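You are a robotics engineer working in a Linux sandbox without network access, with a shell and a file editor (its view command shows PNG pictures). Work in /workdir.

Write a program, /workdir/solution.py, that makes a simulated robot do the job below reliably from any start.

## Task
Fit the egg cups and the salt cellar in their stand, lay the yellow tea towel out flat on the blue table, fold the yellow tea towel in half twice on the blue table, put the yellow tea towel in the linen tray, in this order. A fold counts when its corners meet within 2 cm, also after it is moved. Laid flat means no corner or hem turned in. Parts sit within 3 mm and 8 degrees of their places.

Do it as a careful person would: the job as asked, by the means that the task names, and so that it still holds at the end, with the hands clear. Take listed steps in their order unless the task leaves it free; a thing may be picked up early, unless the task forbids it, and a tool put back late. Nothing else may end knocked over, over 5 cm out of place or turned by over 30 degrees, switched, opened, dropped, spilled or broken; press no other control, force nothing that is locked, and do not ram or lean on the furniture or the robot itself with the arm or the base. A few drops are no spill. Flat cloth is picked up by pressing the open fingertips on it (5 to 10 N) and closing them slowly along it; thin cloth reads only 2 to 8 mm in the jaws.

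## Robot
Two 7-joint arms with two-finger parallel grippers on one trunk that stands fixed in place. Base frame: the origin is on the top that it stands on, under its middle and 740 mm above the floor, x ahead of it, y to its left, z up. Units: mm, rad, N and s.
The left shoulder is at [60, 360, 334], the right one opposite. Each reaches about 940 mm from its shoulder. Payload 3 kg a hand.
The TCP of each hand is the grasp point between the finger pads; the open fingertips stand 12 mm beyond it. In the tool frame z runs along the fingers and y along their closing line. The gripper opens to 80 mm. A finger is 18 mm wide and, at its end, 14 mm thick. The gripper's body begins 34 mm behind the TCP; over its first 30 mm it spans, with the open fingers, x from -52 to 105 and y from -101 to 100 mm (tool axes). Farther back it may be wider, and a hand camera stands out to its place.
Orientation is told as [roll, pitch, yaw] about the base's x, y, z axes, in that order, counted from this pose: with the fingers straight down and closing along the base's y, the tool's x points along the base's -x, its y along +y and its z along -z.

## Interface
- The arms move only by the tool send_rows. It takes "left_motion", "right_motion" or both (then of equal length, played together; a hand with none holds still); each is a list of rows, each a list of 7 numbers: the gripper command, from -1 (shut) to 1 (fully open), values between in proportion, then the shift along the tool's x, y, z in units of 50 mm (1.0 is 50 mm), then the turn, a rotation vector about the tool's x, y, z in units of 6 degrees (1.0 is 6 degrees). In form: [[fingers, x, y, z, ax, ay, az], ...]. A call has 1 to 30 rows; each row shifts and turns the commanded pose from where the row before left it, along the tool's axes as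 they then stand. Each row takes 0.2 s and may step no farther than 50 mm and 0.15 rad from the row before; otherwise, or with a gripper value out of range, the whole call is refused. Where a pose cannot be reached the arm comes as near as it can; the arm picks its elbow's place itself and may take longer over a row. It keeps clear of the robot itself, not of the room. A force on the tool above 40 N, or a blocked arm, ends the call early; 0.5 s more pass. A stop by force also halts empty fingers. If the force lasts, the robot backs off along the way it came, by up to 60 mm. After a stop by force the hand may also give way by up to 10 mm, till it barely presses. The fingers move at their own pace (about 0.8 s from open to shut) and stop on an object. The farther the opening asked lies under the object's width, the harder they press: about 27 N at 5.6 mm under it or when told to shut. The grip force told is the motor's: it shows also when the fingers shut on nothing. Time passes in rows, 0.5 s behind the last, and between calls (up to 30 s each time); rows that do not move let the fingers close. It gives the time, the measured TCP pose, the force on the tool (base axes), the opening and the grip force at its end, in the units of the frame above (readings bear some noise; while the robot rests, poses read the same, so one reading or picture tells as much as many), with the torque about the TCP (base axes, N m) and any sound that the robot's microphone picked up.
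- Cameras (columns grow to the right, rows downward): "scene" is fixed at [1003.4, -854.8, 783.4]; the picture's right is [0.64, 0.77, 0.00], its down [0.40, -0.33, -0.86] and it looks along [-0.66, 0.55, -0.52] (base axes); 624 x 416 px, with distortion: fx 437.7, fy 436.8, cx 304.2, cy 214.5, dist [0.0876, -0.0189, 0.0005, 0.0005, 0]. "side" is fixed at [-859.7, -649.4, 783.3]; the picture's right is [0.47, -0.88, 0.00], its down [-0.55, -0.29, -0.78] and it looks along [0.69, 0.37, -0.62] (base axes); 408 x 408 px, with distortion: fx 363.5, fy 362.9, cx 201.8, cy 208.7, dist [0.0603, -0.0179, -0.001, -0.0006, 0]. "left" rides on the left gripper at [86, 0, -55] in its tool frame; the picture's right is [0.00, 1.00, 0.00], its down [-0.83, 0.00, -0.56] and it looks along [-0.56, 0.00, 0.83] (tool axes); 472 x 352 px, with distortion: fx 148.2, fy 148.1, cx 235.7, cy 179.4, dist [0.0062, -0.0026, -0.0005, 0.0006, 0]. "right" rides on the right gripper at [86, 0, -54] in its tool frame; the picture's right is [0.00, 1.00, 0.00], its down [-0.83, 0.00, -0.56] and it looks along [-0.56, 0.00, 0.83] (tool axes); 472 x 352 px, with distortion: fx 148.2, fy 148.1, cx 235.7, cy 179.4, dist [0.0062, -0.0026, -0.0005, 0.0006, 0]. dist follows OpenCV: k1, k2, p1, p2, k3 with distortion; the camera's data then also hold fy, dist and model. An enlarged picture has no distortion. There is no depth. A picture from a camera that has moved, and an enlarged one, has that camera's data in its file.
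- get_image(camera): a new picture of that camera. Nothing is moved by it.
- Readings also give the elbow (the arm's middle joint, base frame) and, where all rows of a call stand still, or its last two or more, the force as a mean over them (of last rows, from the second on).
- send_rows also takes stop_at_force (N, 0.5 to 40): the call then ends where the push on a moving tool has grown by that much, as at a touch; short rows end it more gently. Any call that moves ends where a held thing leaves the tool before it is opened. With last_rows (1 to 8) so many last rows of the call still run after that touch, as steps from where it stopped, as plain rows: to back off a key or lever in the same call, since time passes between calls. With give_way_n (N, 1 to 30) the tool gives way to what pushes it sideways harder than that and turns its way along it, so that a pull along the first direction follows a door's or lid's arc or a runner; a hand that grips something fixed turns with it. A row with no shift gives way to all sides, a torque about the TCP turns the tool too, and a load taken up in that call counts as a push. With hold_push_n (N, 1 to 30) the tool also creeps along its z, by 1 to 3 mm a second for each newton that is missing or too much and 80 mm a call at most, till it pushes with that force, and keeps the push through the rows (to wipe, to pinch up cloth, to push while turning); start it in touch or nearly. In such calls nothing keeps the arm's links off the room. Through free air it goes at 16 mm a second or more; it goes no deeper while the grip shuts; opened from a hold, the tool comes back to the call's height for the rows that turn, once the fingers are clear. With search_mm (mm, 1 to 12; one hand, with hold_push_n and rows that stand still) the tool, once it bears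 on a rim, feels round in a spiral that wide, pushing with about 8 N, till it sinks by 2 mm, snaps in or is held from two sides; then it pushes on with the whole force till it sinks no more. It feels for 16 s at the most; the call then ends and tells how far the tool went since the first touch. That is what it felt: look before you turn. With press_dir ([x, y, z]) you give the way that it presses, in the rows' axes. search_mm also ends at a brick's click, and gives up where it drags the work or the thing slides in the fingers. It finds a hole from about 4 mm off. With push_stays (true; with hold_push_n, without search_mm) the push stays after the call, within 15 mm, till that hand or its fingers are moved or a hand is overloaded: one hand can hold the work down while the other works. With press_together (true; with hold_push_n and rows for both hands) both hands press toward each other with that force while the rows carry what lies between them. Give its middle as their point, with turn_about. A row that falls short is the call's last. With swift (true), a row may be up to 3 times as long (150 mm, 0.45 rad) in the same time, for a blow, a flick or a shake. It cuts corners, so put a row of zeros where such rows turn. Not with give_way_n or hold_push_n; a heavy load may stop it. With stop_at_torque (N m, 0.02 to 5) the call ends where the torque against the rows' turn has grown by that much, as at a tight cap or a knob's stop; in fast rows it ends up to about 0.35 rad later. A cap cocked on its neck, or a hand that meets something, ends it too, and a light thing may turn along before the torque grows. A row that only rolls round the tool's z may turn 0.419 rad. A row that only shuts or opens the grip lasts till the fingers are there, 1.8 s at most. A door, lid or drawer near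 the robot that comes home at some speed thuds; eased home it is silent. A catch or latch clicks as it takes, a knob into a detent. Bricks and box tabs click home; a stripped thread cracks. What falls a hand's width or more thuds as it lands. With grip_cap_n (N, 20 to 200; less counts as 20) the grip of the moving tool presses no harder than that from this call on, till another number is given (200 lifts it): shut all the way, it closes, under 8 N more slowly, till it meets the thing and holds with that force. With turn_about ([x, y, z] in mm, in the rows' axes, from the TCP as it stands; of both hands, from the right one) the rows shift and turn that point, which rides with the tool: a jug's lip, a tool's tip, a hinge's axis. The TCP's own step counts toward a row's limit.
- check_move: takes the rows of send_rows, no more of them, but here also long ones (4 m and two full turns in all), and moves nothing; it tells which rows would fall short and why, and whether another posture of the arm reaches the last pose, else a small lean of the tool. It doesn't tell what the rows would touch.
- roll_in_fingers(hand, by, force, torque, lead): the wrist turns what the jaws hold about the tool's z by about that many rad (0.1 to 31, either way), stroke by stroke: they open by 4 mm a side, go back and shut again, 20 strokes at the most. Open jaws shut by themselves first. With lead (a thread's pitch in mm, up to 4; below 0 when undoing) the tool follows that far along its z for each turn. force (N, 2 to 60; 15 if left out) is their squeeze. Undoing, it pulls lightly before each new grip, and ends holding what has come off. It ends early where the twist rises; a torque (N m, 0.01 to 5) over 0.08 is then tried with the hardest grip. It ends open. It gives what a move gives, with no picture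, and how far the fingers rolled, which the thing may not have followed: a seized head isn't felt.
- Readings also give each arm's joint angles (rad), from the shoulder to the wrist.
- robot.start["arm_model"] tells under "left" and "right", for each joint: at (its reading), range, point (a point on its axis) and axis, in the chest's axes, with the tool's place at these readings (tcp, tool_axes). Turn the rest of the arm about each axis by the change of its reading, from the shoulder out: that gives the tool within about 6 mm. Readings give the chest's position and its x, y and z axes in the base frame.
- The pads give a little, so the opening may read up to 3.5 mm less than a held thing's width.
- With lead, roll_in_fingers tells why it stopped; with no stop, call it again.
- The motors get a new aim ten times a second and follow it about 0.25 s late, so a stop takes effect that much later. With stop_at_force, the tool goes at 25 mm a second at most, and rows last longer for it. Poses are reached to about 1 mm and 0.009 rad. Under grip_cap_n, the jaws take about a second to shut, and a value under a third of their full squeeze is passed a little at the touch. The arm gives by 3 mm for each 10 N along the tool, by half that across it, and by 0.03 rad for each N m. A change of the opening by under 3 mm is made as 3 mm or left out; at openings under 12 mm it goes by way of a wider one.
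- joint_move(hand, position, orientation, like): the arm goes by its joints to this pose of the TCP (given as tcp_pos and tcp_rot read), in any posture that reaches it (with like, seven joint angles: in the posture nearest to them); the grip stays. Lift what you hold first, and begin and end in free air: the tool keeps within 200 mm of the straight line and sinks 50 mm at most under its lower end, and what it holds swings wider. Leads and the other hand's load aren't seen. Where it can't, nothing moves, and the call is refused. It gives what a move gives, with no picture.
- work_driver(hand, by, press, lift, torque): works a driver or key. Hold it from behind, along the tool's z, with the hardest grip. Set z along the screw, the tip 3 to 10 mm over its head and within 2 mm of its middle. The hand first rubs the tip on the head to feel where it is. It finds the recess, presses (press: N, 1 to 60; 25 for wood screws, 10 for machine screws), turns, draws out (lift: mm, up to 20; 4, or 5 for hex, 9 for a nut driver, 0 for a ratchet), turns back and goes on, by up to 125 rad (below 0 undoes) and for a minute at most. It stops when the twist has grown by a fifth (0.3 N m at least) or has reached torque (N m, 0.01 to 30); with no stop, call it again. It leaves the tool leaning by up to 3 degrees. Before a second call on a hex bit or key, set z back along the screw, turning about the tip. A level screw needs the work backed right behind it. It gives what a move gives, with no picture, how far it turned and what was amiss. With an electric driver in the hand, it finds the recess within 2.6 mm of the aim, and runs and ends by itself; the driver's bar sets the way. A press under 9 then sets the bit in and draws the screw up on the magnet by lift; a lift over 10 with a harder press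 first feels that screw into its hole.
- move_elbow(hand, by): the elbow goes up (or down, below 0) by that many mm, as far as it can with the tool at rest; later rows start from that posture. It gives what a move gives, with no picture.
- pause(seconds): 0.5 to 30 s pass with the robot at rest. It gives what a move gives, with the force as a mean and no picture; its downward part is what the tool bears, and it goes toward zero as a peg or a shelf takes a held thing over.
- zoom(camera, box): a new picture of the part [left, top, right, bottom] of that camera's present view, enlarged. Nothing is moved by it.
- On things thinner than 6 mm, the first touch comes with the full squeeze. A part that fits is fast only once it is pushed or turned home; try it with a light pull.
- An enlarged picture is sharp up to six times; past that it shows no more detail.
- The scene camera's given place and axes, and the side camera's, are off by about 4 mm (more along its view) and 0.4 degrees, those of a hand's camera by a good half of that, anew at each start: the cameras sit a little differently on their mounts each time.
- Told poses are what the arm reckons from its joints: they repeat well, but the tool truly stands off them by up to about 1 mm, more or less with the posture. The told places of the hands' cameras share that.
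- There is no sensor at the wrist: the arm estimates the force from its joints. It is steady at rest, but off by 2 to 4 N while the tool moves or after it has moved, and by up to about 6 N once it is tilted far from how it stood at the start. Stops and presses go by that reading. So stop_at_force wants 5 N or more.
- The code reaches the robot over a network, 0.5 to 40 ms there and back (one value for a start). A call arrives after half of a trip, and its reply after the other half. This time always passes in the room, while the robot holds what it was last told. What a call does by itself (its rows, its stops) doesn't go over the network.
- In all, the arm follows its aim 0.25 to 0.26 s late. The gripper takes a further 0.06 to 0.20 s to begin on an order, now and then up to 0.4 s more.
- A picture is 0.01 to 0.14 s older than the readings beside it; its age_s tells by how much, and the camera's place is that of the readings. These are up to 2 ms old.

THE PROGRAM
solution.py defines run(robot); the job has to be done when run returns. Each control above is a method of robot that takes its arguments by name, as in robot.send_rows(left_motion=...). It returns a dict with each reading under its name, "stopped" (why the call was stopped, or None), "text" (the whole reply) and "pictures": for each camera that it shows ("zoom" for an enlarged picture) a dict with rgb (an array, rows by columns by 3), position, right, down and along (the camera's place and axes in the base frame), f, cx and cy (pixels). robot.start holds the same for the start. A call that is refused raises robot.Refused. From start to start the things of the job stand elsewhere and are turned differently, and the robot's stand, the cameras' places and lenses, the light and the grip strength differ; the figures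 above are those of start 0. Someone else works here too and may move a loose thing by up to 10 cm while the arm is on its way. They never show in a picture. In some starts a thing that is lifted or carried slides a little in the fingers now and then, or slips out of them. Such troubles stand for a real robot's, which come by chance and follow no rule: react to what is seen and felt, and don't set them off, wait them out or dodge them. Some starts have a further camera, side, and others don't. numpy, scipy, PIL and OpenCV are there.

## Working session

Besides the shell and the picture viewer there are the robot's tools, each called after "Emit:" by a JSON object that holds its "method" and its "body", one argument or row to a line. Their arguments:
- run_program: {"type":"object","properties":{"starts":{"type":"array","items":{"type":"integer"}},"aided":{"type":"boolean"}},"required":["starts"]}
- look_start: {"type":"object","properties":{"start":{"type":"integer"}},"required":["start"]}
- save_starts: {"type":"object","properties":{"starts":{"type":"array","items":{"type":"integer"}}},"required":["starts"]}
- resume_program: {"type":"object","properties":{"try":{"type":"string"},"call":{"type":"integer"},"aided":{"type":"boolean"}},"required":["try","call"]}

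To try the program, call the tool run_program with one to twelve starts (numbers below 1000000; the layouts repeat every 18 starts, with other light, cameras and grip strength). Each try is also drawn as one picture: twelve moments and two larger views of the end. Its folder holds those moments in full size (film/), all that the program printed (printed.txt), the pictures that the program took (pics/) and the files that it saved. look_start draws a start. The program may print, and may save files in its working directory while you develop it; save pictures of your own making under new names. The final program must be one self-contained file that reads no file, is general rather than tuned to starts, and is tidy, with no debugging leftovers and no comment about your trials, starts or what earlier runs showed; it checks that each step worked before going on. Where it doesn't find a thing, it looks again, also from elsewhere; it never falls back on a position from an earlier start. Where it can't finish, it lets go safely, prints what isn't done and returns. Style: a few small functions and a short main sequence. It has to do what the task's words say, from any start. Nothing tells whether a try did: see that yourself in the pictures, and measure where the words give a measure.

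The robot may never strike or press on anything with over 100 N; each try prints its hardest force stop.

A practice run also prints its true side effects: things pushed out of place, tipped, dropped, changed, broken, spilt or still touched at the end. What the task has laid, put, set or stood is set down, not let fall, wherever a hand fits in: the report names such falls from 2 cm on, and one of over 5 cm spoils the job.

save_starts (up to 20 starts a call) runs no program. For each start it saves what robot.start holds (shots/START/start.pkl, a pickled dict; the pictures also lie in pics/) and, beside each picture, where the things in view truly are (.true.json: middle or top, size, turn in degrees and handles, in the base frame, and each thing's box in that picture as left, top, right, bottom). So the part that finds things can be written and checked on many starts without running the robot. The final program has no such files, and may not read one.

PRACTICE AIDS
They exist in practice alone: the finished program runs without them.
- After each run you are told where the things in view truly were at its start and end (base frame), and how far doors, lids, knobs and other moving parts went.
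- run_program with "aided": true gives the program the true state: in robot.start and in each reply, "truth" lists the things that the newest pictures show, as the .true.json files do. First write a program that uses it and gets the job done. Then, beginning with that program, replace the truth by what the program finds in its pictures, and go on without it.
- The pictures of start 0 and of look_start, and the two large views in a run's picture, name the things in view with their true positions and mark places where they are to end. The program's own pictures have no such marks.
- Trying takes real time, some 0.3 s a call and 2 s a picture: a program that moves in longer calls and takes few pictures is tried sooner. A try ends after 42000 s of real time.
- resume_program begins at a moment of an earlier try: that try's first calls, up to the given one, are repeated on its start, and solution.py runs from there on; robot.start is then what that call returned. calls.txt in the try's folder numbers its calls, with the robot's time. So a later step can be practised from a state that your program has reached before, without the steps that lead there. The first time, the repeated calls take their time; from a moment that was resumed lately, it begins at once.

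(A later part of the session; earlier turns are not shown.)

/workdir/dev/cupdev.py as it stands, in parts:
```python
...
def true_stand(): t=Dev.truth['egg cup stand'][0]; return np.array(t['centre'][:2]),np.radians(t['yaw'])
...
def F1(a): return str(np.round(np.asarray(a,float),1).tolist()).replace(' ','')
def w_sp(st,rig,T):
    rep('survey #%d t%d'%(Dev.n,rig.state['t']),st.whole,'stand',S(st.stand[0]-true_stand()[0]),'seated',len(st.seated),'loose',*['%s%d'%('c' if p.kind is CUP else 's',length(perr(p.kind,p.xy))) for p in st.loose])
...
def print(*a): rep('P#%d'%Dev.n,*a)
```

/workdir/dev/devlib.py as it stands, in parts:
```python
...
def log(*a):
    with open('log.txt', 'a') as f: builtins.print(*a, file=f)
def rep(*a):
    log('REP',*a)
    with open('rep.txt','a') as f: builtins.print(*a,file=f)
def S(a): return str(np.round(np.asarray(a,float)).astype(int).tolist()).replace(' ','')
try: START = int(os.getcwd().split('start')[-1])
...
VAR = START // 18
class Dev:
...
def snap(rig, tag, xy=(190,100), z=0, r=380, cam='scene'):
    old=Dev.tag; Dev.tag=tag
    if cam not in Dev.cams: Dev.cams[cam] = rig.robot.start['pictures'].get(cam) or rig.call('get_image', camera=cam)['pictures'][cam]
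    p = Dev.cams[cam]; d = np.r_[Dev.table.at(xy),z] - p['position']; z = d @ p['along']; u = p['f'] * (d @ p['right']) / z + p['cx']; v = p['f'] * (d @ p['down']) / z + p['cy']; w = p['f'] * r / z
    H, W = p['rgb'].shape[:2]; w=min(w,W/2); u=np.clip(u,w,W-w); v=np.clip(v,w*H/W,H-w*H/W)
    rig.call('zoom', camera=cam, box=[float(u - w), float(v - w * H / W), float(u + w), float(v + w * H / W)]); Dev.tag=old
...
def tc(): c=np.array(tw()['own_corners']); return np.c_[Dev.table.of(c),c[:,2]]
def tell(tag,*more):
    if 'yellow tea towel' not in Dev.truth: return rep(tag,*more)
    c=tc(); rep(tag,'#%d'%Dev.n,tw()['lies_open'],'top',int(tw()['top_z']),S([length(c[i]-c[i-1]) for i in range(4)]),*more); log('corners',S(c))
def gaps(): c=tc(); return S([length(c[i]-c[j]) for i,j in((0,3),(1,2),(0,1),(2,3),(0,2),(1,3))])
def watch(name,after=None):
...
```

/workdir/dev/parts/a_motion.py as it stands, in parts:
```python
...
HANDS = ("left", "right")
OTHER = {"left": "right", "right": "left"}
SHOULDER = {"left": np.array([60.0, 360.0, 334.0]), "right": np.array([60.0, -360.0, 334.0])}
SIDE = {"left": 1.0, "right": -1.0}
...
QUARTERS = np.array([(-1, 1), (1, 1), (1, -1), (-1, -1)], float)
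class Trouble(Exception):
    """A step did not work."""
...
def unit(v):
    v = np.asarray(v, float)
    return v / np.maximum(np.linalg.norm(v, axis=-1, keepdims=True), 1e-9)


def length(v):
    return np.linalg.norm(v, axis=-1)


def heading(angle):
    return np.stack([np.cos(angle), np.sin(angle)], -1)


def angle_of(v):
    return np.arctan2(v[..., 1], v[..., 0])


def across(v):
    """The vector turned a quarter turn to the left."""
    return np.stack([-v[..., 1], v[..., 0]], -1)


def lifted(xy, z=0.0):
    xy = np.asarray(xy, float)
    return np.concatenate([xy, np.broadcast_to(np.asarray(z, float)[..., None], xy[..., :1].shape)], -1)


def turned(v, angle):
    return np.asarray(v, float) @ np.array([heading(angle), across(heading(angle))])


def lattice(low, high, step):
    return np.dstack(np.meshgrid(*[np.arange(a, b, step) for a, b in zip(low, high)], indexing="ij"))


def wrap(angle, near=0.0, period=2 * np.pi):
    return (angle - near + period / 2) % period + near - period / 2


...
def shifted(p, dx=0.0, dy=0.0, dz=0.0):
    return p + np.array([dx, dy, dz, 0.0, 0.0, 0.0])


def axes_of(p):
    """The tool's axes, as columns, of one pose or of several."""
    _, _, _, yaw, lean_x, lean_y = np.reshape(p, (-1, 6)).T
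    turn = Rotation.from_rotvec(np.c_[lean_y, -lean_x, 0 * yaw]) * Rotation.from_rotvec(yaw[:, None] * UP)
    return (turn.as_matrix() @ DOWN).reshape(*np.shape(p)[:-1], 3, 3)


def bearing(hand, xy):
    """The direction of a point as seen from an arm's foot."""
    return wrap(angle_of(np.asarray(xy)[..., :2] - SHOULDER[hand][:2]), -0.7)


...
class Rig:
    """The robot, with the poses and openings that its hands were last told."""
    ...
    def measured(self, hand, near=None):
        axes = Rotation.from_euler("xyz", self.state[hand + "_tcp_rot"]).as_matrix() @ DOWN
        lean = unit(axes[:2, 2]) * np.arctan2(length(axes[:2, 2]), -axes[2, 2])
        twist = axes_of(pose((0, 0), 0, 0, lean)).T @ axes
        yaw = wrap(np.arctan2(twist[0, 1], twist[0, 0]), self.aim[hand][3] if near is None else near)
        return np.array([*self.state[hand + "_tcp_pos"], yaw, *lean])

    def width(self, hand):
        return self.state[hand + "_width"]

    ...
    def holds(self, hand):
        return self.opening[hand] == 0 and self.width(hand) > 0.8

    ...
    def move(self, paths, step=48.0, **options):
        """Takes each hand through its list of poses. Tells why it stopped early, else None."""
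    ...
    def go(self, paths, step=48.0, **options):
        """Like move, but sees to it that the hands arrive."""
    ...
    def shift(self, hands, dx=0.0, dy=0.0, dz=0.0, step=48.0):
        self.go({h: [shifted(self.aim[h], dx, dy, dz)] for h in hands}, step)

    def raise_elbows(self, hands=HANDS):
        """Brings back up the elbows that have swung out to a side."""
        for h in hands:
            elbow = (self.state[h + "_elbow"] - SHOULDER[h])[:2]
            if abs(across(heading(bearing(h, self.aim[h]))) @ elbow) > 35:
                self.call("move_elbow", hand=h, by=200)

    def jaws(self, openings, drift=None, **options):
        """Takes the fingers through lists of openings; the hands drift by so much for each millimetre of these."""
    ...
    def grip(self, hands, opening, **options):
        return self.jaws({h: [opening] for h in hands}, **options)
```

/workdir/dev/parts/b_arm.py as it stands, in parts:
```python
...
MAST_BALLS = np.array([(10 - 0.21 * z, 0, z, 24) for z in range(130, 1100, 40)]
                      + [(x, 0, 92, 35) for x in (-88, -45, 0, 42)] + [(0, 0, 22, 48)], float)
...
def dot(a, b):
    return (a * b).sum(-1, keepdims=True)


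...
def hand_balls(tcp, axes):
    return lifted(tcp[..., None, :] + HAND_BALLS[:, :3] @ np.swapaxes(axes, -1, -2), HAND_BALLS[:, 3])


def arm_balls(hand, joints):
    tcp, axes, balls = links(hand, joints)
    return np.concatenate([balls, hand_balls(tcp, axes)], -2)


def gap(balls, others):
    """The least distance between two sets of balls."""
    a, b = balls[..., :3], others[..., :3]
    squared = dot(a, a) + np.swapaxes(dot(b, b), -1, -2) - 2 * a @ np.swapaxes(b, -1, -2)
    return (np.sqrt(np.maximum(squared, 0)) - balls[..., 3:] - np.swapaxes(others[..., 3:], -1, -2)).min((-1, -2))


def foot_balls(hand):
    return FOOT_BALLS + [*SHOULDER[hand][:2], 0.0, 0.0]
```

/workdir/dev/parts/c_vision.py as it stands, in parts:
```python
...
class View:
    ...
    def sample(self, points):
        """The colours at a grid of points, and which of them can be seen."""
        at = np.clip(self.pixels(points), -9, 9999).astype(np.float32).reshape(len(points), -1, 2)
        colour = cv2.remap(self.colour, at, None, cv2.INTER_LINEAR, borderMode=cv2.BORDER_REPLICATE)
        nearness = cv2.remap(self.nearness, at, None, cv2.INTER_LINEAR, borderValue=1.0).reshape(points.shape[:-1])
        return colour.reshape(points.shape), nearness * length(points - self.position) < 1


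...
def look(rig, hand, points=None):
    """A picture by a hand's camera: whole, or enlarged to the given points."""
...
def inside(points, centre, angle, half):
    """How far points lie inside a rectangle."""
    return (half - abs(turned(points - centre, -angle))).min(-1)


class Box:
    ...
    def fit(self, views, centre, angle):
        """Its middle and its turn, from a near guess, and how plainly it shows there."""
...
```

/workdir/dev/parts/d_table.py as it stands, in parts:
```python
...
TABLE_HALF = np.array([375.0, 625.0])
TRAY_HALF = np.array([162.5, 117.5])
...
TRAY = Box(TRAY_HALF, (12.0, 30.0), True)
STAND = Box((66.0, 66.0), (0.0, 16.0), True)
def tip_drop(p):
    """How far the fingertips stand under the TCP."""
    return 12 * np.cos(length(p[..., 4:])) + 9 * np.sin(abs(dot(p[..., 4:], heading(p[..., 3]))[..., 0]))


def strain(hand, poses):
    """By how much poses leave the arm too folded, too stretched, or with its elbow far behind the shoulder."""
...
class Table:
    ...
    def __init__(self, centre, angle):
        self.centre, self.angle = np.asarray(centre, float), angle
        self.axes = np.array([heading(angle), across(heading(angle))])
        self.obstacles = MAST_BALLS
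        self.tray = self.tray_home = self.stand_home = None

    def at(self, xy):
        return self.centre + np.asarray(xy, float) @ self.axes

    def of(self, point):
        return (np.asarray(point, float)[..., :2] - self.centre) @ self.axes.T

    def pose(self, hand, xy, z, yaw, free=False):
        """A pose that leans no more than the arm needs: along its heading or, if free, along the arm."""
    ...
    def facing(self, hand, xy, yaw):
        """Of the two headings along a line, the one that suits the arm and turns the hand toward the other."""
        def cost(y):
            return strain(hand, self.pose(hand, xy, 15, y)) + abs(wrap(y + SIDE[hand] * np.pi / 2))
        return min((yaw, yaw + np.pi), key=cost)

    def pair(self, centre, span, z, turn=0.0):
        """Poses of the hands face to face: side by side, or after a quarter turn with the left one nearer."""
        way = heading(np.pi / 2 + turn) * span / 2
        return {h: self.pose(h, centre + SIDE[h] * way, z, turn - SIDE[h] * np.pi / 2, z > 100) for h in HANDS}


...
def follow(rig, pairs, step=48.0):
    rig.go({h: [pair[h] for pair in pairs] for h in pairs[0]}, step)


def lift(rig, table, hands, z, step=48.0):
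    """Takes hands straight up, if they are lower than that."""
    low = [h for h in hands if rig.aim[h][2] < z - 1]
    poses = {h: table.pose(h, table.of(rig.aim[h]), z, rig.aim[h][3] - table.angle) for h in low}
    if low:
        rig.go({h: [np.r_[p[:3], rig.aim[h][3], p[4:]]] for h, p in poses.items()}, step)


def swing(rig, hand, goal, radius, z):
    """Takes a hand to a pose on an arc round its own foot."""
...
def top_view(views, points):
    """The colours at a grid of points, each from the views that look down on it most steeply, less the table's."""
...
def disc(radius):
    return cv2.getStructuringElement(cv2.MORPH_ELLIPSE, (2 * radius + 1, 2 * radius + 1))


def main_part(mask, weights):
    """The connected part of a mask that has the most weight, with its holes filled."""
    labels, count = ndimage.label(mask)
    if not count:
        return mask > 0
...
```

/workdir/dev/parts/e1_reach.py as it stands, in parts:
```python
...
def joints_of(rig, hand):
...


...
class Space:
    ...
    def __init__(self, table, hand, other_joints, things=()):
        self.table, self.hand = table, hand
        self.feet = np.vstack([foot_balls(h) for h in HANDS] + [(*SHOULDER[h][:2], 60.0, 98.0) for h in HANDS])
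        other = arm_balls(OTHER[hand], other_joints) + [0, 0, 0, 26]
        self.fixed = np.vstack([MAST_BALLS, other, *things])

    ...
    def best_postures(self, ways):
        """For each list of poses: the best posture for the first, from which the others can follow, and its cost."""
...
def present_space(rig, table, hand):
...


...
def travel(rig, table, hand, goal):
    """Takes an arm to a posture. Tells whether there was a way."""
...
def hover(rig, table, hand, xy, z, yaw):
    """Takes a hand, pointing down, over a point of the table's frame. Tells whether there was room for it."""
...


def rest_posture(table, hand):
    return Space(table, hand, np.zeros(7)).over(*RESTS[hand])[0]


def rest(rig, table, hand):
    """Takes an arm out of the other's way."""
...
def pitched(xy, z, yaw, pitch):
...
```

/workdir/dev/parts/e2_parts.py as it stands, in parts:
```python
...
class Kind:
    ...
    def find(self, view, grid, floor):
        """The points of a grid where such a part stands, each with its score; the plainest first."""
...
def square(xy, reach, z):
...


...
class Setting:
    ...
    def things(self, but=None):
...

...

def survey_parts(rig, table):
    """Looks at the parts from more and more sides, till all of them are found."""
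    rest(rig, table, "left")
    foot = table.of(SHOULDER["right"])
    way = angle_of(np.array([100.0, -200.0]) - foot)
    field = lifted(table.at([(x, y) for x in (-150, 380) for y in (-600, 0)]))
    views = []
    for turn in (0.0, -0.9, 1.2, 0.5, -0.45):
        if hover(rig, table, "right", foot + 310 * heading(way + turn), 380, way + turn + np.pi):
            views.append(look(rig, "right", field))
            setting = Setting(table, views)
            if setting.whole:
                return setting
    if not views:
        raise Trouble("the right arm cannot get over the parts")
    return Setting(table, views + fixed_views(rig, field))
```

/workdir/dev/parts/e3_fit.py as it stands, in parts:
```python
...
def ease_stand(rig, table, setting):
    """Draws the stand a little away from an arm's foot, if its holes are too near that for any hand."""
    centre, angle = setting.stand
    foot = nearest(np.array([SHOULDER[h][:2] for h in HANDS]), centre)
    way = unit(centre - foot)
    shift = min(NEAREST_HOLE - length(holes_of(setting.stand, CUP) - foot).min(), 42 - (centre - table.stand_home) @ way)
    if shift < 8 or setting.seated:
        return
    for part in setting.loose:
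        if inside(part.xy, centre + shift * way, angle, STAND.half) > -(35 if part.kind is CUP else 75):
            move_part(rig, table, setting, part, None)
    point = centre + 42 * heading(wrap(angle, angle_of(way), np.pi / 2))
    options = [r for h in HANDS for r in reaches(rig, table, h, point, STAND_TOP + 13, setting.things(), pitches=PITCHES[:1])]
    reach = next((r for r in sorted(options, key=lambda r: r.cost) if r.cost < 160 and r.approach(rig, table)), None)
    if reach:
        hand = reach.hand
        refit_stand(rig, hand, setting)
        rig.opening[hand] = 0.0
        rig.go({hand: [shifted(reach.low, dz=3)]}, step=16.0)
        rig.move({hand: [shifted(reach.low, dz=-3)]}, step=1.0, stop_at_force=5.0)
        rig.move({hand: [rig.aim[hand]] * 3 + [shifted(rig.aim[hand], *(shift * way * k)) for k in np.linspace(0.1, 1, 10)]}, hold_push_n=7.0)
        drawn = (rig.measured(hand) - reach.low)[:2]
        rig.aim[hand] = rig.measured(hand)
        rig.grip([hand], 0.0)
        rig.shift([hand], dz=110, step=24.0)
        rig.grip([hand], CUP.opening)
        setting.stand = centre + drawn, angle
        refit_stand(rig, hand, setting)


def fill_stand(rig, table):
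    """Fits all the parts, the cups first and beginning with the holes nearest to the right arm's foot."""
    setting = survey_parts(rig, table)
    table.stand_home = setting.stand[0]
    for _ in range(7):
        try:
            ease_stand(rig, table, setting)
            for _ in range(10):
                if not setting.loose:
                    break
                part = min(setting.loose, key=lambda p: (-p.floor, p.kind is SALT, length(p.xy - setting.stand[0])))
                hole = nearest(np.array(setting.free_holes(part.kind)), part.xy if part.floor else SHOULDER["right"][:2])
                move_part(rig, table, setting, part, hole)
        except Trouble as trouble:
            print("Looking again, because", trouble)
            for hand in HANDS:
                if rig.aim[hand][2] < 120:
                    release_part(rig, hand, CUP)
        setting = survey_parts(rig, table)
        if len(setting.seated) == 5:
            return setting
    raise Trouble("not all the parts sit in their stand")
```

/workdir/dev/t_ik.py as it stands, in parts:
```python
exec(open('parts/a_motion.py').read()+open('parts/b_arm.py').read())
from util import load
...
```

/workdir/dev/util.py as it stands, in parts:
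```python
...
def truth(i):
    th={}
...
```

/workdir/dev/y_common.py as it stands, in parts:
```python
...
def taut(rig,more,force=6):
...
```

View /workdir/dev/v.png

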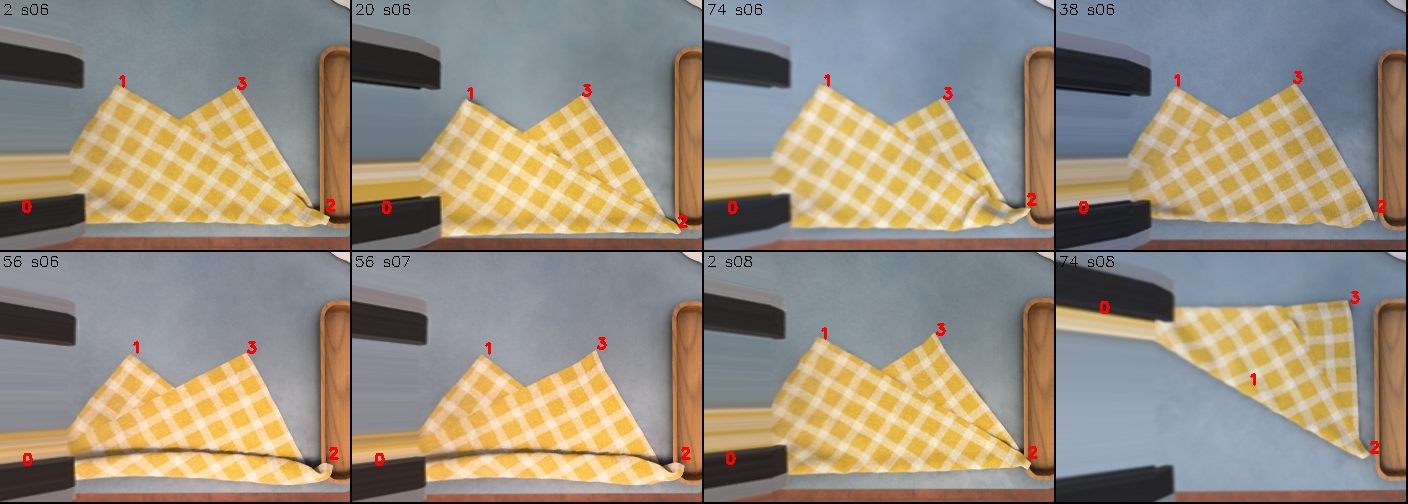

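```bash
cd /workdir/dev; cp -r parts parts_old1; python3 - <<'E'
def sub(f,*pairs):
    s=open(f).read()
    for a,b in pairs:
        assert a in s,(f,a)
        s=s.replace(a,b)
    open(f,'w').write(s)
sub('parts/a_motion.py',
('''    def raise_elbows(''','''    def rise(self, hands, dz, step=14.0):
        """Lifts hands off what they pressed on; that may take more than one try."""
        goals = {h: [shifted(self.aim[h], dz=dz)] for h in hands}
        if self.move(goals, step) and self.move(goals, step):
            self.go(goals, step)

    def raise_elbows('''))
sub('parts/d_table.py',("self.tray = self.tray_home = self.stand_home = None","self.tray = self.stand = None\n        self.eased = 0.0"))
sub('parts/e3_fit.py',("42 - (centre - table.stand_home) @ way)","42 - table.eased)"),
("        setting.stand = centre + drawn, angle\n","        setting.stand, table.eased = (centre + drawn, angle), table.eased + length(drawn)\n"),
("    table.stand_home = setting.stand[0]\n    for _ in range(7):","    for attempt in range(1, 8):"),
("    setting = survey_parts(rig, table)\n    for","    setting = survey_parts(rig, table, 0)\n    for"),
("        setting = survey_parts(rig, table)\n        if len(setting.seated) == 5:\n            return setting\n",
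 "        setting = survey_parts(rig, table, attempt // 2)\n        if len(setting.seated) == 5:\n            table.stand, table.obstacles = setting.stand, np.vstack([table.obstacles, *setting.things()])\n            return\n"))
sub('parts/e2_parts.py',("def survey_parts(rig, table):","def survey_parts(rig, table, first):"),("for turn in (0.0, -0.9, 1.2, 0.5, -0.45):","for turn in np.roll((0.0, -0.9, 1.2, 0.5, -0.45), first):"))
sub('parts/e1_reach.py',("other = arm_balls(OTHER[hand], other_joints) + [0, 0, 0, 26]\n        self.fixed = np.vstack([MAST_BALLS, other, *things])","other = arm_balls(OTHER[hand], other_joints) + [0, 0, 0, 26]\n        self.fixed = np.vstack([table.obstacles, other, *things])"),
('''def rest_posture(''','''def straighten(rig, table, hand):
    """Brings an arm whose elbow has wandered back into its best posture."""
    if abs(joints_of(rig, hand)[2]) > 0.3:
        joints, costs = present_space(rig, table, hand).best_postures(rig.aim[hand][None, None])
        if costs[0] < 60:
            travel(rig, table, hand, joints[0])


def rest_posture('''))
E
cat > parts/f1_tray.py <<'E'


# ---------------------------------------------------------------- moving the tray

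TRAY_ASIDE = np.array([180.0, 505.0, 0.0])
TRAY_FLOOR = 5.0


def see_tray(rig, table):
    """Looks down on the tray, from further places if it is not where it was."""
    centre, angle = table.tray
    for spot in (centre, (150.0, 380.0), (150.0, 150.0)):
        if hover(rig, table, "left", np.maximum(spot, (120, 0)), 350, -np.pi / 2):
            view = look(rig, "left", square(table.at(spot), 260, 15))
            found = TRAY.fit([view], table.at(centre), angle + table.angle)
            if found[2] < 0.6:
                found = TRAY.find([view], lambda grid, _: length(table.of(grid) - centre) < 170)
            if found[2] > 0.4:
                table.tray = table.of(found[0]), wrap(found[1] - table.angle, angle, np.pi)
                return view
    raise Trouble("the tray is not to be seen")


def rim_poses(table, places):
    """The left hand's poses on the rim of a long side while the tray goes through places: x, y and turn."""
    options = []
    for turn, pitch, along in itertools.product((0.0, np.pi), (0.0, 0.15, -0.2, -0.4), (0.0, 40.0, 80.0)):
        points = table.at([place[:2] + turned((along, -113.0), place[2]) for place in places])
        yaws = places[:, 2] + table.angle + turn
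        middles = bearing("left", points) - 0.785
        yaws = yaws + 2 * np.pi * np.round((middles - yaws).mean() / (2 * np.pi))
        poses = np.array([pitched(point, 26.0, yaw, pitch) for point, yaw in zip(points, yaws)])
        crowding = 45 - gap(hand_balls(poses[:, :3], axes_of(poses)), np.vstack([MAST_BALLS, foot_balls("left")]))
        cost = strain("left", poses) + np.maximum(0, crowding) + 200 * np.maximum(0, abs(yaws - middles) - 2.4)
        options.append((cost.max() + 20 * abs(pitch) + along / 10, poses))
    return min(options, key=lambda option: option[0])[1]


def slide_tray(rig, table, *places):
    """Takes the tray by its rim and slides it through places, as often as it takes to get it to the last one."""
    hand = "left"
    rest(rig, table, "right")
    for _ in range(5):
        see_tray(rig, table)
        miss = np.r_[table.tray] - places[-1]
        if length(miss[:2]) < 9 and abs(miss[2]) < 0.06:
            return
        places = places if length(miss[:2]) > 60 else places[-1:]
        corners = np.array([np.r_[table.tray], *places])
        way = np.vstack([np.linspace(a, b, 4, endpoint=False) for a, b in zip(corners, corners[1:])] + [corners[-1]])
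        poses = rim_poses(table, way)
        joints, costs = present_space(rig, table, hand).best_postures(np.array([[shifted(poses[0], dz=100), poses[0]]]))
        if not np.isfinite(costs[0]) or not travel(rig, table, hand, joints[0]):
            break
        poses[:, 3] += wrap(poses[0, 3], rig.aim[hand][3]) - poses[0, 3]
        rig.opening[hand] = 44.0
        rig.go({hand: [shifted(poses[0], dz=26)]}, step=18.0)
        if not rig.move({hand: [poses[0]]}, stop_at_force=10.0):
            rig.grip([hand], 0.0)
            if rig.holds(hand):
                rig.move({hand: list(poses[1:])}, step=16.0)
                table.tray = (way[k := length(poses - rig.aim[hand]).argmin(), :2], way[k, 2])
            rig.aim[hand] = rig.measured(hand)
            rig.grip([hand], 24.0)
        rig.rise([hand], 130, step=26.0)
    raise Trouble("the tray cannot be brought to its place")
E
cat > parts/f2_towel.py <<'E'


# ---------------------------------------------------------------- seeing the towel

TOWEL = np.array([350.0, 505.0])
FRONT, MIDDLE = TABLE_HALF[0], 100.0


class Patch:
    """The points of the table's frame that the towel covers."""

    def __init__(self, grid, mask, colour):
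        self.points = grid[mask]
        self.area = mask.sum() * (grid[1, 0, 0] - grid[0, 0, 0]) ** 2
        if self.area < 1500:
            raise Trouble("the towel is not to be seen")
        self.edge = grid[mask & ~ndimage.binary_erosion(mask)]
        self.corners = np.array([self.farthest(way) for way in QUARTERS])
        self.size = abs(self.corners - self.corners[[1, 0, 3, 2]]).mean(0), abs(self.corners - self.corners[::-1]).mean(0)
        self.size = length(np.array(self.size))
        slope = np.dot(np.dstack(np.gradient(ndimage.gaussian_filter(colour[..., 1], 1)))[mask], [1, 1j])
        self.weave = slope ** 4 / np.maximum(abs(slope), 1e-6) ** 2

    def farthest(self, way):
        return self.edge[np.argmax(self.edge @ np.asarray(way, float))]

    def inward(self, tip):
        return unit(self.points[length(self.points - tip) < 50].mean(0) - tip)

    def runs_along(self, point, way):
        """How well the checks round a point run along that way."""
        return (self.weave[length(self.points - point) < 50].sum() * np.exp(-4j * angle_of(way))).real

    def misfit(self, size):
        """How far the corners (near left, far left, far right, near right) lie from those of such a rectangle."""
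        corners, ideal = self.corners - self.corners.mean(0), QUARTERS * size / 2
        turn = np.arctan2((across(ideal) * corners).sum(), (ideal * corners).sum())
        return length(turned(ideal, turn) - corners).max()

    def is_flat(self):
        return self.misfit(TOWEL) < 11 and self.area > 0.96 * TOWEL.prod()


def towel_on_table(rig, table, hands=HANDS):
    """The towel, as those hands see it from where they are."""
    views = []
    for h in hands:
        y = table.of(rig.aim[h])[1]
        field = [(x, y + SIDE[h] * dy) for x in (-110, 400) for dy in (-215, 150)]
        views.append(look(rig, h, lifted(table.at(field))))
    grid = lattice((-160, -330), (FRONT - 1, 560), 2.0)
    colour, seen = top_view(views, lifted(table.at(grid)))
    free = seen & (inside(grid, *table.tray, TRAY_HALF) < -5) & (inside(table.at(grid), *table.stand, STAND.half) < -8)
    yellow = (free & (colour[..., 1] > 0.6) & (colour[..., 2] > 0.25)).astype(np.uint8)
    cloth = (free & (colour[..., 1] > 0.25)).astype(np.uint8) & cv2.dilate(yellow, disc(14))
    return Patch(grid, main_part(cv2.morphologyEx(cloth, cv2.MORPH_OPEN, disc(1)), yellow), colour)


def survey(rig, table, hands=HANDS, middle=MIDDLE):
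    """Looks down on the towel from over its two ends."""
    lift(rig, table, hands, 130)
    goals = {h: table.pose(h, (190, middle + 215 * SIDE[h]), 300, -SIDE[h] * np.pi / 2) for h in hands}
    for h in hands:
        if length(rig.aim[h][:2] - goals[h][:2]) > 450:
            hover(rig, table, h, table.of(goals[h]), 300, -SIDE[h] * np.pi / 2)
    rig.go({h: [goal] for h, goal in goals.items()})
    rig.raise_elbows(hands)
    for h in hands:
        straighten(rig, table, h)
    return towel_on_table(rig, table, hands)


def towel_in_heap(rig, table):
    """The towel as the right hand sees it beside the table."""
    grid = lattice((-400, -1300), (420, -450), 3.0)
    colour, seen = look(rig, "right").sample(lifted(table.at(grid), 6.0))
    colour = colour - np.median(colour[seen], axis=0) * [0, 1, 1]
    yellow = (seen & (colour[..., 1] > 0.05) & (colour[..., 2] > 0.2)).astype(np.uint8)
    yellow = cv2.morphologyEx(yellow, cv2.MORPH_OPEN, disc(1))
    return Patch(grid, main_part(cv2.morphologyEx(yellow, cv2.MORPH_CLOSE, disc(6)), yellow), colour)


# ---------------------------------------------------------------- handling the towel

def pinch(rig, table, spots, opening, layers=1, force=5.0, roll=0.0, sweep=0.0, wary=False):
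    """Presses the open fingertips on the cloth, closes them slowly and lifts it a little. Tells whether that worked.

    Each hand has a spot: its point, and the way along which it closes. With roll, the finger that this way
    points from is the lower one; with sweep, the other one does that much more of the closing.
    """
    poses, drift = {}, {}
    for h, (point, way) in spots.items():
        yaw = wrap(angle_of(way) + np.pi / 2, rig.aim[h][3] - table.angle, np.pi)
        poses[h] = table.pose(h, point, 15, yaw)
        poses[h][2] = tip_drop(poses[h]) + 2.5 + 1.2 * layers
        poses[h][4:] += roll * way @ table.axes
        drift[h] = sweep / 2 * way @ table.axes
        rig.opening[h] = opening
    rig.go({h: [shifted(p, dz=85)] for h, p in poses.items()})
    rig.raise_elbows(poses)
    if wary:
        rig.move({h: [p] for h, p in poses.items()}, stop_at_force=10.0)
    else:
        rig.go({h: [shifted(p, dz=25)] for h, p in poses.items()}, step=20.0)
        rig.move({h: [p] for h, p in poses.items()}, step=6.0)
    widths = [opening] * 4 + [*np.linspace(opening, 12, int(opening / 4) - 2), 0, 0]
    jolted = rig.jaws(dict.fromkeys(poses, widths), drift, hold_push_n=force)
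    rig.opening.update({h: max(rig.width(h), 20.0) if jolted else 0.0 for h in poses})
    rig.rise(poses, 40)
    return all(rig.holds(h) for h in poses)


def pinch_tip(rig, table, hand, patch, tip, depth=22.0, opening=50.0):
    """Takes a pointed end of the towel between the fingers."""
    inward = patch.inward(tip)
    point = tip + depth * inward
    rig.opening[hand] = opening
    rig.go({hand: [table.pose(hand, point, 130, table.facing(hand, point, angle_of(inward)))]})
    return pinch(rig, table, {hand: (point, across(inward))}, opening)


def take_tip(rig, table, hand, way, depth, opening, patch=None, middle=MIDDLE):
    """Takes the end of the towel that lies farthest along a way, a little deeper after each miss."""
    for attempt in range(4):
        patch = patch if patch and not attempt else survey(rig, table, [hand], middle)
        if pinch_tip(rig, table, hand, patch, patch.farthest(way), depth + 4 * attempt, opening):
            return
        let_go(rig, table, [hand])
    raise Trouble("a corner of the towel cannot be picked up")


def hold(rig, table):
    """The middle, the span and the turn of the line between the hands."""
    left, right = table.of(rig.aim["left"]), table.of(rig.aim["right"])
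    return (left + right) / 2, length(left - right), wrap(angle_of(left - right) - np.pi / 2)


def check_hold(rig, hands=HANDS):
    if not all(rig.holds(h) for h in hands):
        raise Trouble("the towel slipped out of the fingers")


def stretch(rig, table, most):
    """Draws the hands apart till the towel is taut. Tells their span."""
    centre, span, turn = hold(rig, table)
    z = rig.aim["left"][2]
    rig.move({h: [p] for h, p in table.pair(centre, span + 10, z, turn).items()}, step=3.0)
    rig.move({h: [p] for h, p in table.pair(centre, most, z, turn).items()}, step=10.0, stop_at_force=6.0)
    check_hold(rig)
    return hold(rig, table)[1]


def lay(rig, table, span, profile, y=MIDDLE, step=32.0):
    """Takes the hands, side by side, through a list of x and z."""
    follow(rig, [table.pair(np.array([x, y]), span, z) for x, z in profile], step)
    check_hold(rig)


def let_go(rig, table, hands=HANDS, opening=40.0, away=(0.0, 0.0)):
    """Lowers the hands that hold the towel, opens them, draws them away and lifts them."""
    held = [h for h in hands if rig.holds(h) and rig.aim[h][2] > 46]
    if held:
        rig.go({h: [np.r_[p[:3], rig.aim[h][3], p[4:]]] for h in held
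                for p in [table.pose(h, table.of(rig.aim[h]), 45, rig.aim[h][3] - table.angle)]}, step=30.0)
    rig.grip(hands, opening)
    if any(away):
        rig.shift(hands, *np.array(away) @ table.axes, 15, step=24.0)
    lift(rig, table, hands, 130)


# ---------------------------------------------------------------- laying the towel out

def fetch_towel(rig, table):
    """Takes the towel from its heap, by the end that is nearest to the blue table, and draws it onto that."""
    hand = "right"
    foot = table.of(SHOULDER[hand])
    for attempt in range(6):
        spot = np.array([20.0 - 60 * (attempt % 3), -830.0])
        if not hover(rig, table, hand, spot, 330, angle_of(spot - foot)):
            continue
        heap = towel_in_heap(rig, table)
        from_middle = heap.edge - heap.points.mean(0)
        awkward = np.maximum(0, abs(length(heap.edge - foot) - 450) - 220)
        tip = heap.edge[np.argmax(length(from_middle) + 0.6 * from_middle @ unit((1.0, 1.0)) - 3 * awkward)]
        inward = heap.inward(tip)
        point = tip + (24 + 8 * attempt) * inward
        radial = angle_of(point - foot)
        yaw = radial + np.clip(wrap(angle_of(inward) - radial, 0, np.pi), -0.6, 0.6)
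        rig.go({hand: [table.pose(hand, point, 170, yaw)]})
        if pinch(rig, table, {hand: (point, across(heading(yaw)))}, 56.0, layers=2, wary=True) and carry_over(rig, table):
            return let_go(rig, table, [hand], 80.0, (-45.0, 0.0))
        rig.grip([hand], 56.0)
        lift(rig, table, [hand], 200)
    raise Trouble("the towel cannot be picked up")


def carry_over(rig, table):
    """Lifts the towel clear of everything, and draws it over the front edge. Tells whether it came off its heap."""
    hand = "right"
    out, radius = heading(bearing(hand, rig.aim[hand])), length(rig.aim[hand][:2] - SHOULDER[hand][:2])
    lift(rig, table, [hand], 200)
    rig.go({hand: [pose(SHOULDER[hand][:2] + out * r, z, rig.aim[hand][3], out * lean)
                   for r, z, lean in ((max(340, radius - 60), 480, 0.1), (400, 740, 0.5))]})
    if not rig.holds(hand):
        return False
    rig.raise_elbows([hand])
    swing(rig, hand, table.pose(hand, (FRONT + 45, -70), 700, 1.2, True), 440, 750)
    rig.go({hand: [table.pose(hand, xy, z, 1.2, z > 100) for xy, z in
                   (((FRONT + 55, 120), 450), ((FRONT + 50, 150), 330), ((60, 50), 300), ((25, 40), 130))]}, step=42.0)
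    check_hold(rig, [hand])
    return True


def hold_diagonal(rig, table, patch, way):
    """Gets two opposite corners into the hands: the lowest point of the hanging towel is always a corner."""
    way = way or patch.edge[np.argmax(length(patch.edge - patch.points.mean(0)))] - patch.points.mean(0)
    for _ in range(4):
        rig.go({"right": [table.pose("right", (230, -260), 330, np.pi / 2, True)]})
        take_tip(rig, table, "left", way, 22.0, 50.0, patch, 0.0)
        lift(rig, table, ["left"], 150)
        rig.go({"left": [table.pose("left", xy, z, -1.0, True) for xy, z in (((200, 60), 480), ((230, -40), 670))]})
        rig.raise_elbows(["left"])
        rig.go({"left": [table.pose("left", xy, z, -1.0, True) for xy, z in (((235, -50), 610), ((130, 350), 340))]}, 40.0)
        check_hold(rig, ["left"])
        take_tip(rig, table, "right", (0.25, -1.0), 22.0, 50.0)
        lift(rig, table, ["right"], 120)
        follow(rig, [table.pair(np.array([190.0, MIDDLE]), 380, 340)])
        rig.raise_elbows()
        span = stretch(rig, table, 585)
        if span > 540:
            return span
        lay(rig, table, span - 20, [(90, 300), (300, 110)])
        let_go(rig, table)
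        patch, way = survey(rig, table), (-1.0, 0.0)
    raise Trouble("two opposite corners of the towel cannot be got")


def drop_end(rig, table, hand):
    rig.shift([hand], *np.array([-10.0, -25.0 * SIDE[hand]]) @ table.axes, -25)
    let_go(rig, table, [hand])


def hold_long_edge(rig, table, span):
    """Lays the towel down as it hangs from its diagonal, and takes the upper of its two flaps by the long edge."""
    lay(rig, table, span - 12, [(80, 310), (90, 265), (210, 170), (325, 75)])
    rig.raise_elbows()
    drop_end(rig, table, "left")
    patch = survey(rig, table, ["left"], 40.0)
    ways = {h: (-0.9, 0.45 * SIDE[h]) for h in HANDS}
    tips = {h: patch.farthest(ways[h]) for h in HANDS}
    ends = {"left": patch.farthest((0.3, 1.0)), "right": table.of(rig.aim["right"])}
    overlap = (tips["left"] + tips["right"]) / 2 + [150, 0]
    if max(HANDS, key=lambda h: patch.runs_along(overlap, ends[h] - tips[h])) == "left":
        take_tip(rig, table, "left", ways["left"], 33.0, 44.0, patch, 40.0)
    else:
        take_tip(rig, table, "left", (0.3, 1.0), 22.0, 50.0, patch)
        drop_end(rig, table, "right")
        take_tip(rig, table, "right", ways["right"], 33.0, 44.0)
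    check_hold(rig)


def lay_out(rig, table, inward):
    """Lets the towel hang from the long edge between the hands, and lays it down by drawing it along."""
    lift(rig, table, HANDS, 90)
    follow(rig, [table.pair(np.array([200.0, MIDDLE]), min(hold(rig, table)[1], 430), 390)])
    rig.raise_elbows()
    span = stretch(rig, table, 500) - 4
    if span < 420:
        raise Trouble("the hands do not hold the long edge of the towel")
    if inward:
        lay(rig, table, span, [(FRONT + 50, 390), (FRONT + 50, 190), (FRONT - 15, 165), (85, 60), (40, 30), (25, 22)])
    else:
        lay(rig, table, span, [(0, 390), (-20, 355), (35, 318), (310, 50), (340, 22)])
    smooth_out(rig, table, np.array([-1.0 if inward else 1.0, 0.0]))


def smooth_out(rig, table, way):
    """Lets go of the corners so that their hems come to lie outward."""
    way = way @ table.axes
    rig.move({h: [np.r_[rig.aim[h][:2], tip_drop(rig.aim[h]) + 2, rig.aim[h][3:]]] for h in HANDS}, step=2.0)
    rig.jaws({h: [14, 23, 32, 41, 50] for h in HANDS}, dict.fromkeys(HANDS, way / 2))
    rig.rise(HANDS, 30)


def pinch_corners(rig, table, patch, far):
    """Takes the two near or the two far corners."""
    for attempt in range(4):
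        ends = dict(zip(HANDS, patch.corners[[1, 2] if far else [0, 3]]))
        along = unit(ends["right"] - ends["left"])
        inward = across(along) * (-1 if far else 1)
        spots = {h: (ends[h] + SIDE[h] * along * (13 + 4 * attempt) + inward * 21, inward) for h in HANDS}
        rig.go({h: [table.pose(h, spots[h][0], 130, angle_of(along * SIDE[h]))] for h in HANDS})
        if pinch(rig, table, spots, 50.0 + 2 * attempt, roll=0.025):
            return
        let_go(rig, table)
        patch = survey(rig, table)
    raise Trouble("the corners of the towel cannot be picked up")


def flatten(rig, table, patch, way):
    """Lays the towel out flat, however it lies on the table."""
    far = True
    if patch.area < 0.6 * TOWEL.prod():
        hold_long_edge(rig, table, hold_diagonal(rig, table, patch, way))
        lay_out(rig, table, True)
        patch = survey(rig, table)
    for _ in range(5):
        if patch.is_flat() or patch.area < 0.6 * TOWEL.prod():
            break
        pinch_corners(rig, table, patch, far)
        lay_out(rig, table, not far)
        patch, far = survey(rig, table), not far
    if not patch.is_flat():
        raise Trouble("the towel does not lie flat")
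    return patch


# ---------------------------------------------------------------- folding the towel and putting it away

def pinch_middle(rig, table, patch, layers, attempt, force=5.0):
    """Takes the towel by the line that halves it, with the left hand near and the right one far."""
    near, far = patch.corners[[0, 3]].mean(0), patch.corners[[1, 2]].mean(0)
    way = unit(far - near)
    near, far = near + way * (14 * layers + 3 * attempt), far - way * (14 + 3 * attempt)
    follow(rig, [table.pair((near + far) / 2, max(length(far - near), 260), 200, turn) for turn in (0.4, 0.8, 1.2, 1.57)])
    spots = {"left": (near, across(way)), "right": (far, across(way))}
    return pinch(rig, table, spots, (58.0 if layers == 1 else 80.0) - 6 * (attempt % 2), layers, force)


def lay_hanging(rig, table, drop):
    """Lifts the towel, which hangs that far, out beyond the front edge and draws it in over that."""
    centre, span, turn = hold(rig, table)
    follow(rig, [table.pair(centre, span + 2, z, turn) for z in (drop / 2, drop + 45)])
    rig.raise_elbows()
    out, end = np.array([FRONT + 50, MIDDLE]), FRONT - drop - 5
    follow(rig, [table.pair(centre + (out - centre) * k * k, span + 2, drop + 45, turn * (1 - k))
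                 for k in np.linspace(0, 1, 7)[1:]], 40.0)
    rig.raise_elbows()
    check_hold(rig)
    lay(rig, table, span + 2, [(FRONT + 50, drop * 0.55), (FRONT - 10, drop * 0.45), (end + 70, 55), (end + 20, 30), (end, 22)], step=28.0)


def release_fold(rig, table):
    """Opens the fingers and strokes the fold down flat."""
    rig.grip(HANDS, 22.0)
    rig.shift(HANDS, *np.array([-45.0, 0.0]) @ table.axes, -2, step=12.0)
    lift(rig, table, HANDS, 90)


def fold(rig, table, patch, layers):
    """Folds the towel, which has that many layers, in half. The fold ends as its near edge."""
    size = patch.size[::-1] / [2, 1]
    for attempt in range(4):
        if pinch_middle(rig, table, patch, layers, attempt):
            break
        let_go(rig, table)
        patch = survey(rig, table)
    else:
        raise Trouble("the towel cannot be picked up by its middle")
    lay_hanging(rig, table, size[0])
    release_fold(rig, table)
    patch = survey(rig, table)
    if patch.misfit(size) > 12:
        raise Trouble("the corners of the folded towel do not meet")
    return patch


def pinch_fold(rig, table, patch, layers, depth=34.0, opening=42.0, force=5.0, sweep=1.0, roll=None):
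    """Takes the folded towel by the ends of its fold, which is its near edge."""
    along = unit(patch.corners[3] - patch.corners[0])
    inward = across(along)
    spots = {}
    for h, corner, inset in zip(HANDS, patch.corners[[0, 3]], (26, -14)):
        point = corner + along * inset
        beside = patch.edge[abs((patch.edge - point) @ along) < 10]
        spots[h] = (point + inward * (((beside - point) @ inward).min() + depth - opening / 2), inward)
    rig.go({h: [table.pose(h, spots[h][0], 130, angle_of(along * SIDE[h]))] for h in HANDS})
    return pinch(rig, table, spots, opening, layers, force, 1.2 * layers / 54 if roll is None else roll, sweep)


def load_tray(rig, table, patch):
    """Brings the tray up behind the folded towel and draws that in over the rim."""
    along = unit(patch.corners[0] - patch.corners[3])
    beside = np.r_[patch.corners[[0, 3]].mean(0) + across(along) * (TRAY_HALF[1] + 38), angle_of(along)]
    slide_tray(rig, table, (170.0, 480.0, np.pi / 2), (70.0, 410.0, np.pi / 2), beside)
    for _ in range(4):
        if pinch_fold(rig, table, survey(rig, table), 4):
            break
        let_go(rig, table, opening=24.0)
    else:
        raise Trouble("the folded towel cannot be picked up")
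    centre, angle = table.tray
    span = hold(rig, table)[1] + 2
    follow(rig, [table.pair(centre + turned((0.0, inward), angle), span, z, angle - np.pi / 2)
                 for inward, z in ((-140, 85), (-80, 95), (20, 70), (60, 45), (78, 28))], 20.0)
    check_hold(rig)
    rig.grip(HANDS, 22.0)
    rig.rise(HANDS, 100)
E
rm parts/f_towel.py
cat > parts/g_main.py <<'E'


# ---------------------------------------------------------------- the job

def find_towel(rig, table):
    """The towel on the blue table, fetched there if need be, and the way in which a corner is known to lie."""
    try:
        patch = survey(rig, table)
        if patch.area > 12000:
            return patch, None
    except Trouble:
        pass
    rest(rig, table, "left")
    fetch_towel(rig, table)
    return survey(rig, table), (1.0, 0.25)


def fold_towel(rig, table):
    """Lays the towel out and folds it twice; if anything goes wrong, it begins again."""
    for _ in range(6):
        try:
            patch = flatten(rig, table, *find_towel(rig, table))
            return fold(rig, table, fold(rig, table, patch, 1), 2)
        except Trouble as trouble:
            print("Beginning again with the towel, because", trouble)
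            let_go(rig, table)
    raise Trouble("the towel is not folded")


def do_job(rig):
    table = find_table(rig)
    fill_stand(rig, table)
    see_tray(rig, table)
    home = np.r_[table.tray]
    slide_tray(rig, table, TRAY_ASIDE)
    load_tray(rig, table, fold_towel(rig, table))
    slide_tray(rig, table, (160.0, 250.0, home[2]), home)
    rest(rig, table, "left")
E
cat > clothdev.py <<'E'
def true_tray(T):
    t=Dev.truth['linen tray inside'][0]; return np.r_[T.of(t['top']),wrap(np.radians(t['yaw'])-T.angle+np.pi/2,T.tray[1] if T.tray else 0,np.pi)]
def w_survey(p,rig,T,hands=HANDS,*a,**k):
    c=tc()
    if len(hands)==2: tell('sv','A%.2f'%(p.area/TOWEL.prod()),S(p.size),'mis%d'%p.misfit(p.size),'err',S([length(c[:,:2]-x).min() for x in p.corners]))
watch('survey',w_survey)
watch('pinch',lambda r,rig,T,spots,*a,**k: rep('pinch',Dev.tag,*[h[0]+str(rig.width(h)) for h in spots]))
watch('stretch',lambda r,*a: rep('span',int(r)))
watch('pinch_tip',lambda r,rig,T,h,p,tip,*a: log('tip',S(tip),'err',int(length(tc()[:,:2]-tip).min())))
watch('see_tray',lambda r,rig,T: log('tray',S(np.r_[T.tray]*[1,1,57.3]),'err',F1((np.r_[T.tray]-true_tray(T))*[1,1,57.3])))
watch('slide_tray',lambda r,rig,T,*a: rep('tray #%d'%Dev.n,S(true_tray(T)*[1,1,57.3])))
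watch('release_fold',lambda r,rig,T: None)
watch('fold',lambda r,*a: rep('FOLD',gaps()))
watch('load_tray',lambda r,rig,T,p: (snap(rig,'loaded',T.tray[0],0,220),tell('LOADED',gaps())))
for n in 'fetch_towel hold_diagonal hold_long_edge lay_out pinch_corners pinch_middle pinch_fold lay_hanging'.split(): watch(n)
watch('flatten',lambda r,rig,*a: snap(rig,'flat'))
_ft=find_table
def find_table(rig): Dev.table=_ft(rig); return Dev.table
E
sed -i 's/^def w_sp(st,rig,T):/def w_sp(st,rig,T,*a):/; s/log(.eased.,S(true_stand()\[0\]-T.stand_home))/log("eased",T.eased)/' cupdev.py
cat > e25.py <<'E'
_smooth=smooth_out
def smooth_out(rig,T,way):
    V=START%3; w=way@T.axes
    if V==0: return _smooth(rig,T,way)
    rig.move({h:[np.r_[rig.aim[h][:2],tip_drop(rig.aim[h])+3,rig.aim[h][3:]]] for h in HANDS},step=3.)
    if V==1:
        rig.jaws({h:[0,0,0,14,22,30,38,46,54,54] for h in HANDS},dict.fromkeys(HANDS,w/2),hold_push_n=4.)
    else:
        rig.grip(HANDS,30.)
        rig.move({h:[rig.aim[h]]*4+[shifted(rig.aim[h],*(-w*14)),shifted(rig.aim[h],*(w*18))] for h in HANDS},step=7.,hold_push_n=4.)
    rig.aim.update({h:rig.measured(h) for h in HANDS}); rig.rise(HANDS,30)
def fold_towel(rig, table):
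    for i in range(2):
        try:
            patch = flatten(rig, table, *find_towel(rig, table))
            return fold(rig, table, fold(rig, table, patch, 1), 2)
        except Trouble as trouble:
            print(trouble,gaps()); snap(rig,'trouble'); let_go(rig, table)
            if 'meet' in str(trouble): break
    raise Trouble("the towel is not folded")
@guarded
def run(robot):
    rig=Rig(robot)
    try: do_job(rig); snap(rig,'end',Dev.table.tray[0],0,220); tell('END',gaps())
    finally: rep('t',int(rig.state['t']))
E
cat > m1.py <<'E'
def see_tray(rig,T): hover(rig,T,'left',np.maximum(T.tray[0],(120,0)),350,-np.pi/2)
def P(c,s):
    g=lattice((-160,-330),(374,560),2.); return Patch(g,inside(g,np.array(c),0,np.array(s)/2)>0,np.zeros(g.shape[:2]+(3,)))
@guarded
def run(robot):
    global towel_on_table
    rig=Rig(robot); T=find_table(rig); T.stand=true_stand(); home=np.r_[T.tray]; rep(S(home*[1,1,57.3])); rest(rig,T,'left')
    slide_tray(rig,T,TRAY_ASIDE); towel_on_table=lambda *a: P((190,100),(350,505)); p=survey(rig,T)
    if VAR:
        rest(rig,T,'left'); fetch_towel(rig,T); survey(rig,T); hold_long_edge(rig,T,hold_diagonal(rig,T,p,(1,.25))); lay_out(rig,T,True); survey(rig,T)
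    towel_on_table=lambda *a: P((245,100),(252,350)); p=fold(rig,T,p,1)
    towel_on_table=lambda *a: P((283,100),(175,252)); p=fold(rig,T,p,2)
    load_tray(rig,T,p); slide_tray(rig,T,(160.,250.,home[2]),home); rest(rig,T,'left')
E
./build.sh cupdev.py clothdev.py m1.py; for s in 0 1 20 ; do timeout 300 python3 mock.py $s 3 | cut -c1-200; done
```

```text
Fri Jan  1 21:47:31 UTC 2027
pinch pinch_fold l2.5 r2.5
LOADED #78 0.25 top 72 [252,123,78,172] [252,78,123,172,178,149]
tray #88 [44,366,-6]
CLOSE 74 load_tray 8 144
CLOSE 74 load_tray 6 129
CLOSE 75 load_tray 5 126
CLOSE 76 load_tray 5 127
CLOSE 76 load_tray 3 131
CLOSE 76 load_tray 2 143
t 105.0
pinch pinch_fold l2.5 r2.5
LOADED #72 0.22 top 81 [255,119,125,201] [255,125,119,201,209,148]
tray #82 [82,370,-10]
CLOSE 68 load_tray 7 208
CLOSE 68 load_tray 2 185
CLOSE 68 load_tray -1 171
CLOSE 68 load_tray -2 155
CLOSE 69 load_tray -2 150
CLOSE 70 load_tray -2 153
CLOSE 70 load_tray -2 161
CLOSE 70 load_tray -2 169
t 104.8
[152,464,0]
EXC #3 Trouble('the tray cannot be brought to its place') ['g', 'slide_tray']
Traceback (most recent call last):
  File "solution.py", line 1585, in run
    try: f(robot)
         ~^^^^^^^
  File "solution.py", line 1651, in run
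    slide_tray(rig,T,TRAY_ASIDE); towel_on_table=lambda *a: P((190,100),(350,505)); p=survey(rig,T)
    ~~~~~~~~~~^^^^^^^^^^^^^^^^^^
  File "solution.py", line 1602, in g
    try: r=f(*a,**k)
           ~^^^^^^^^
  File "solution.py", line 1103, in slide_tray
    raise Trouble("the tray cannot be brought to its place")
Trouble: the tray cannot be brought to its place

REP EXC #3 Trouble('the tray cannot be brought to its place') ['g', 'slide_tray']
REAL 0
t 0.0
```

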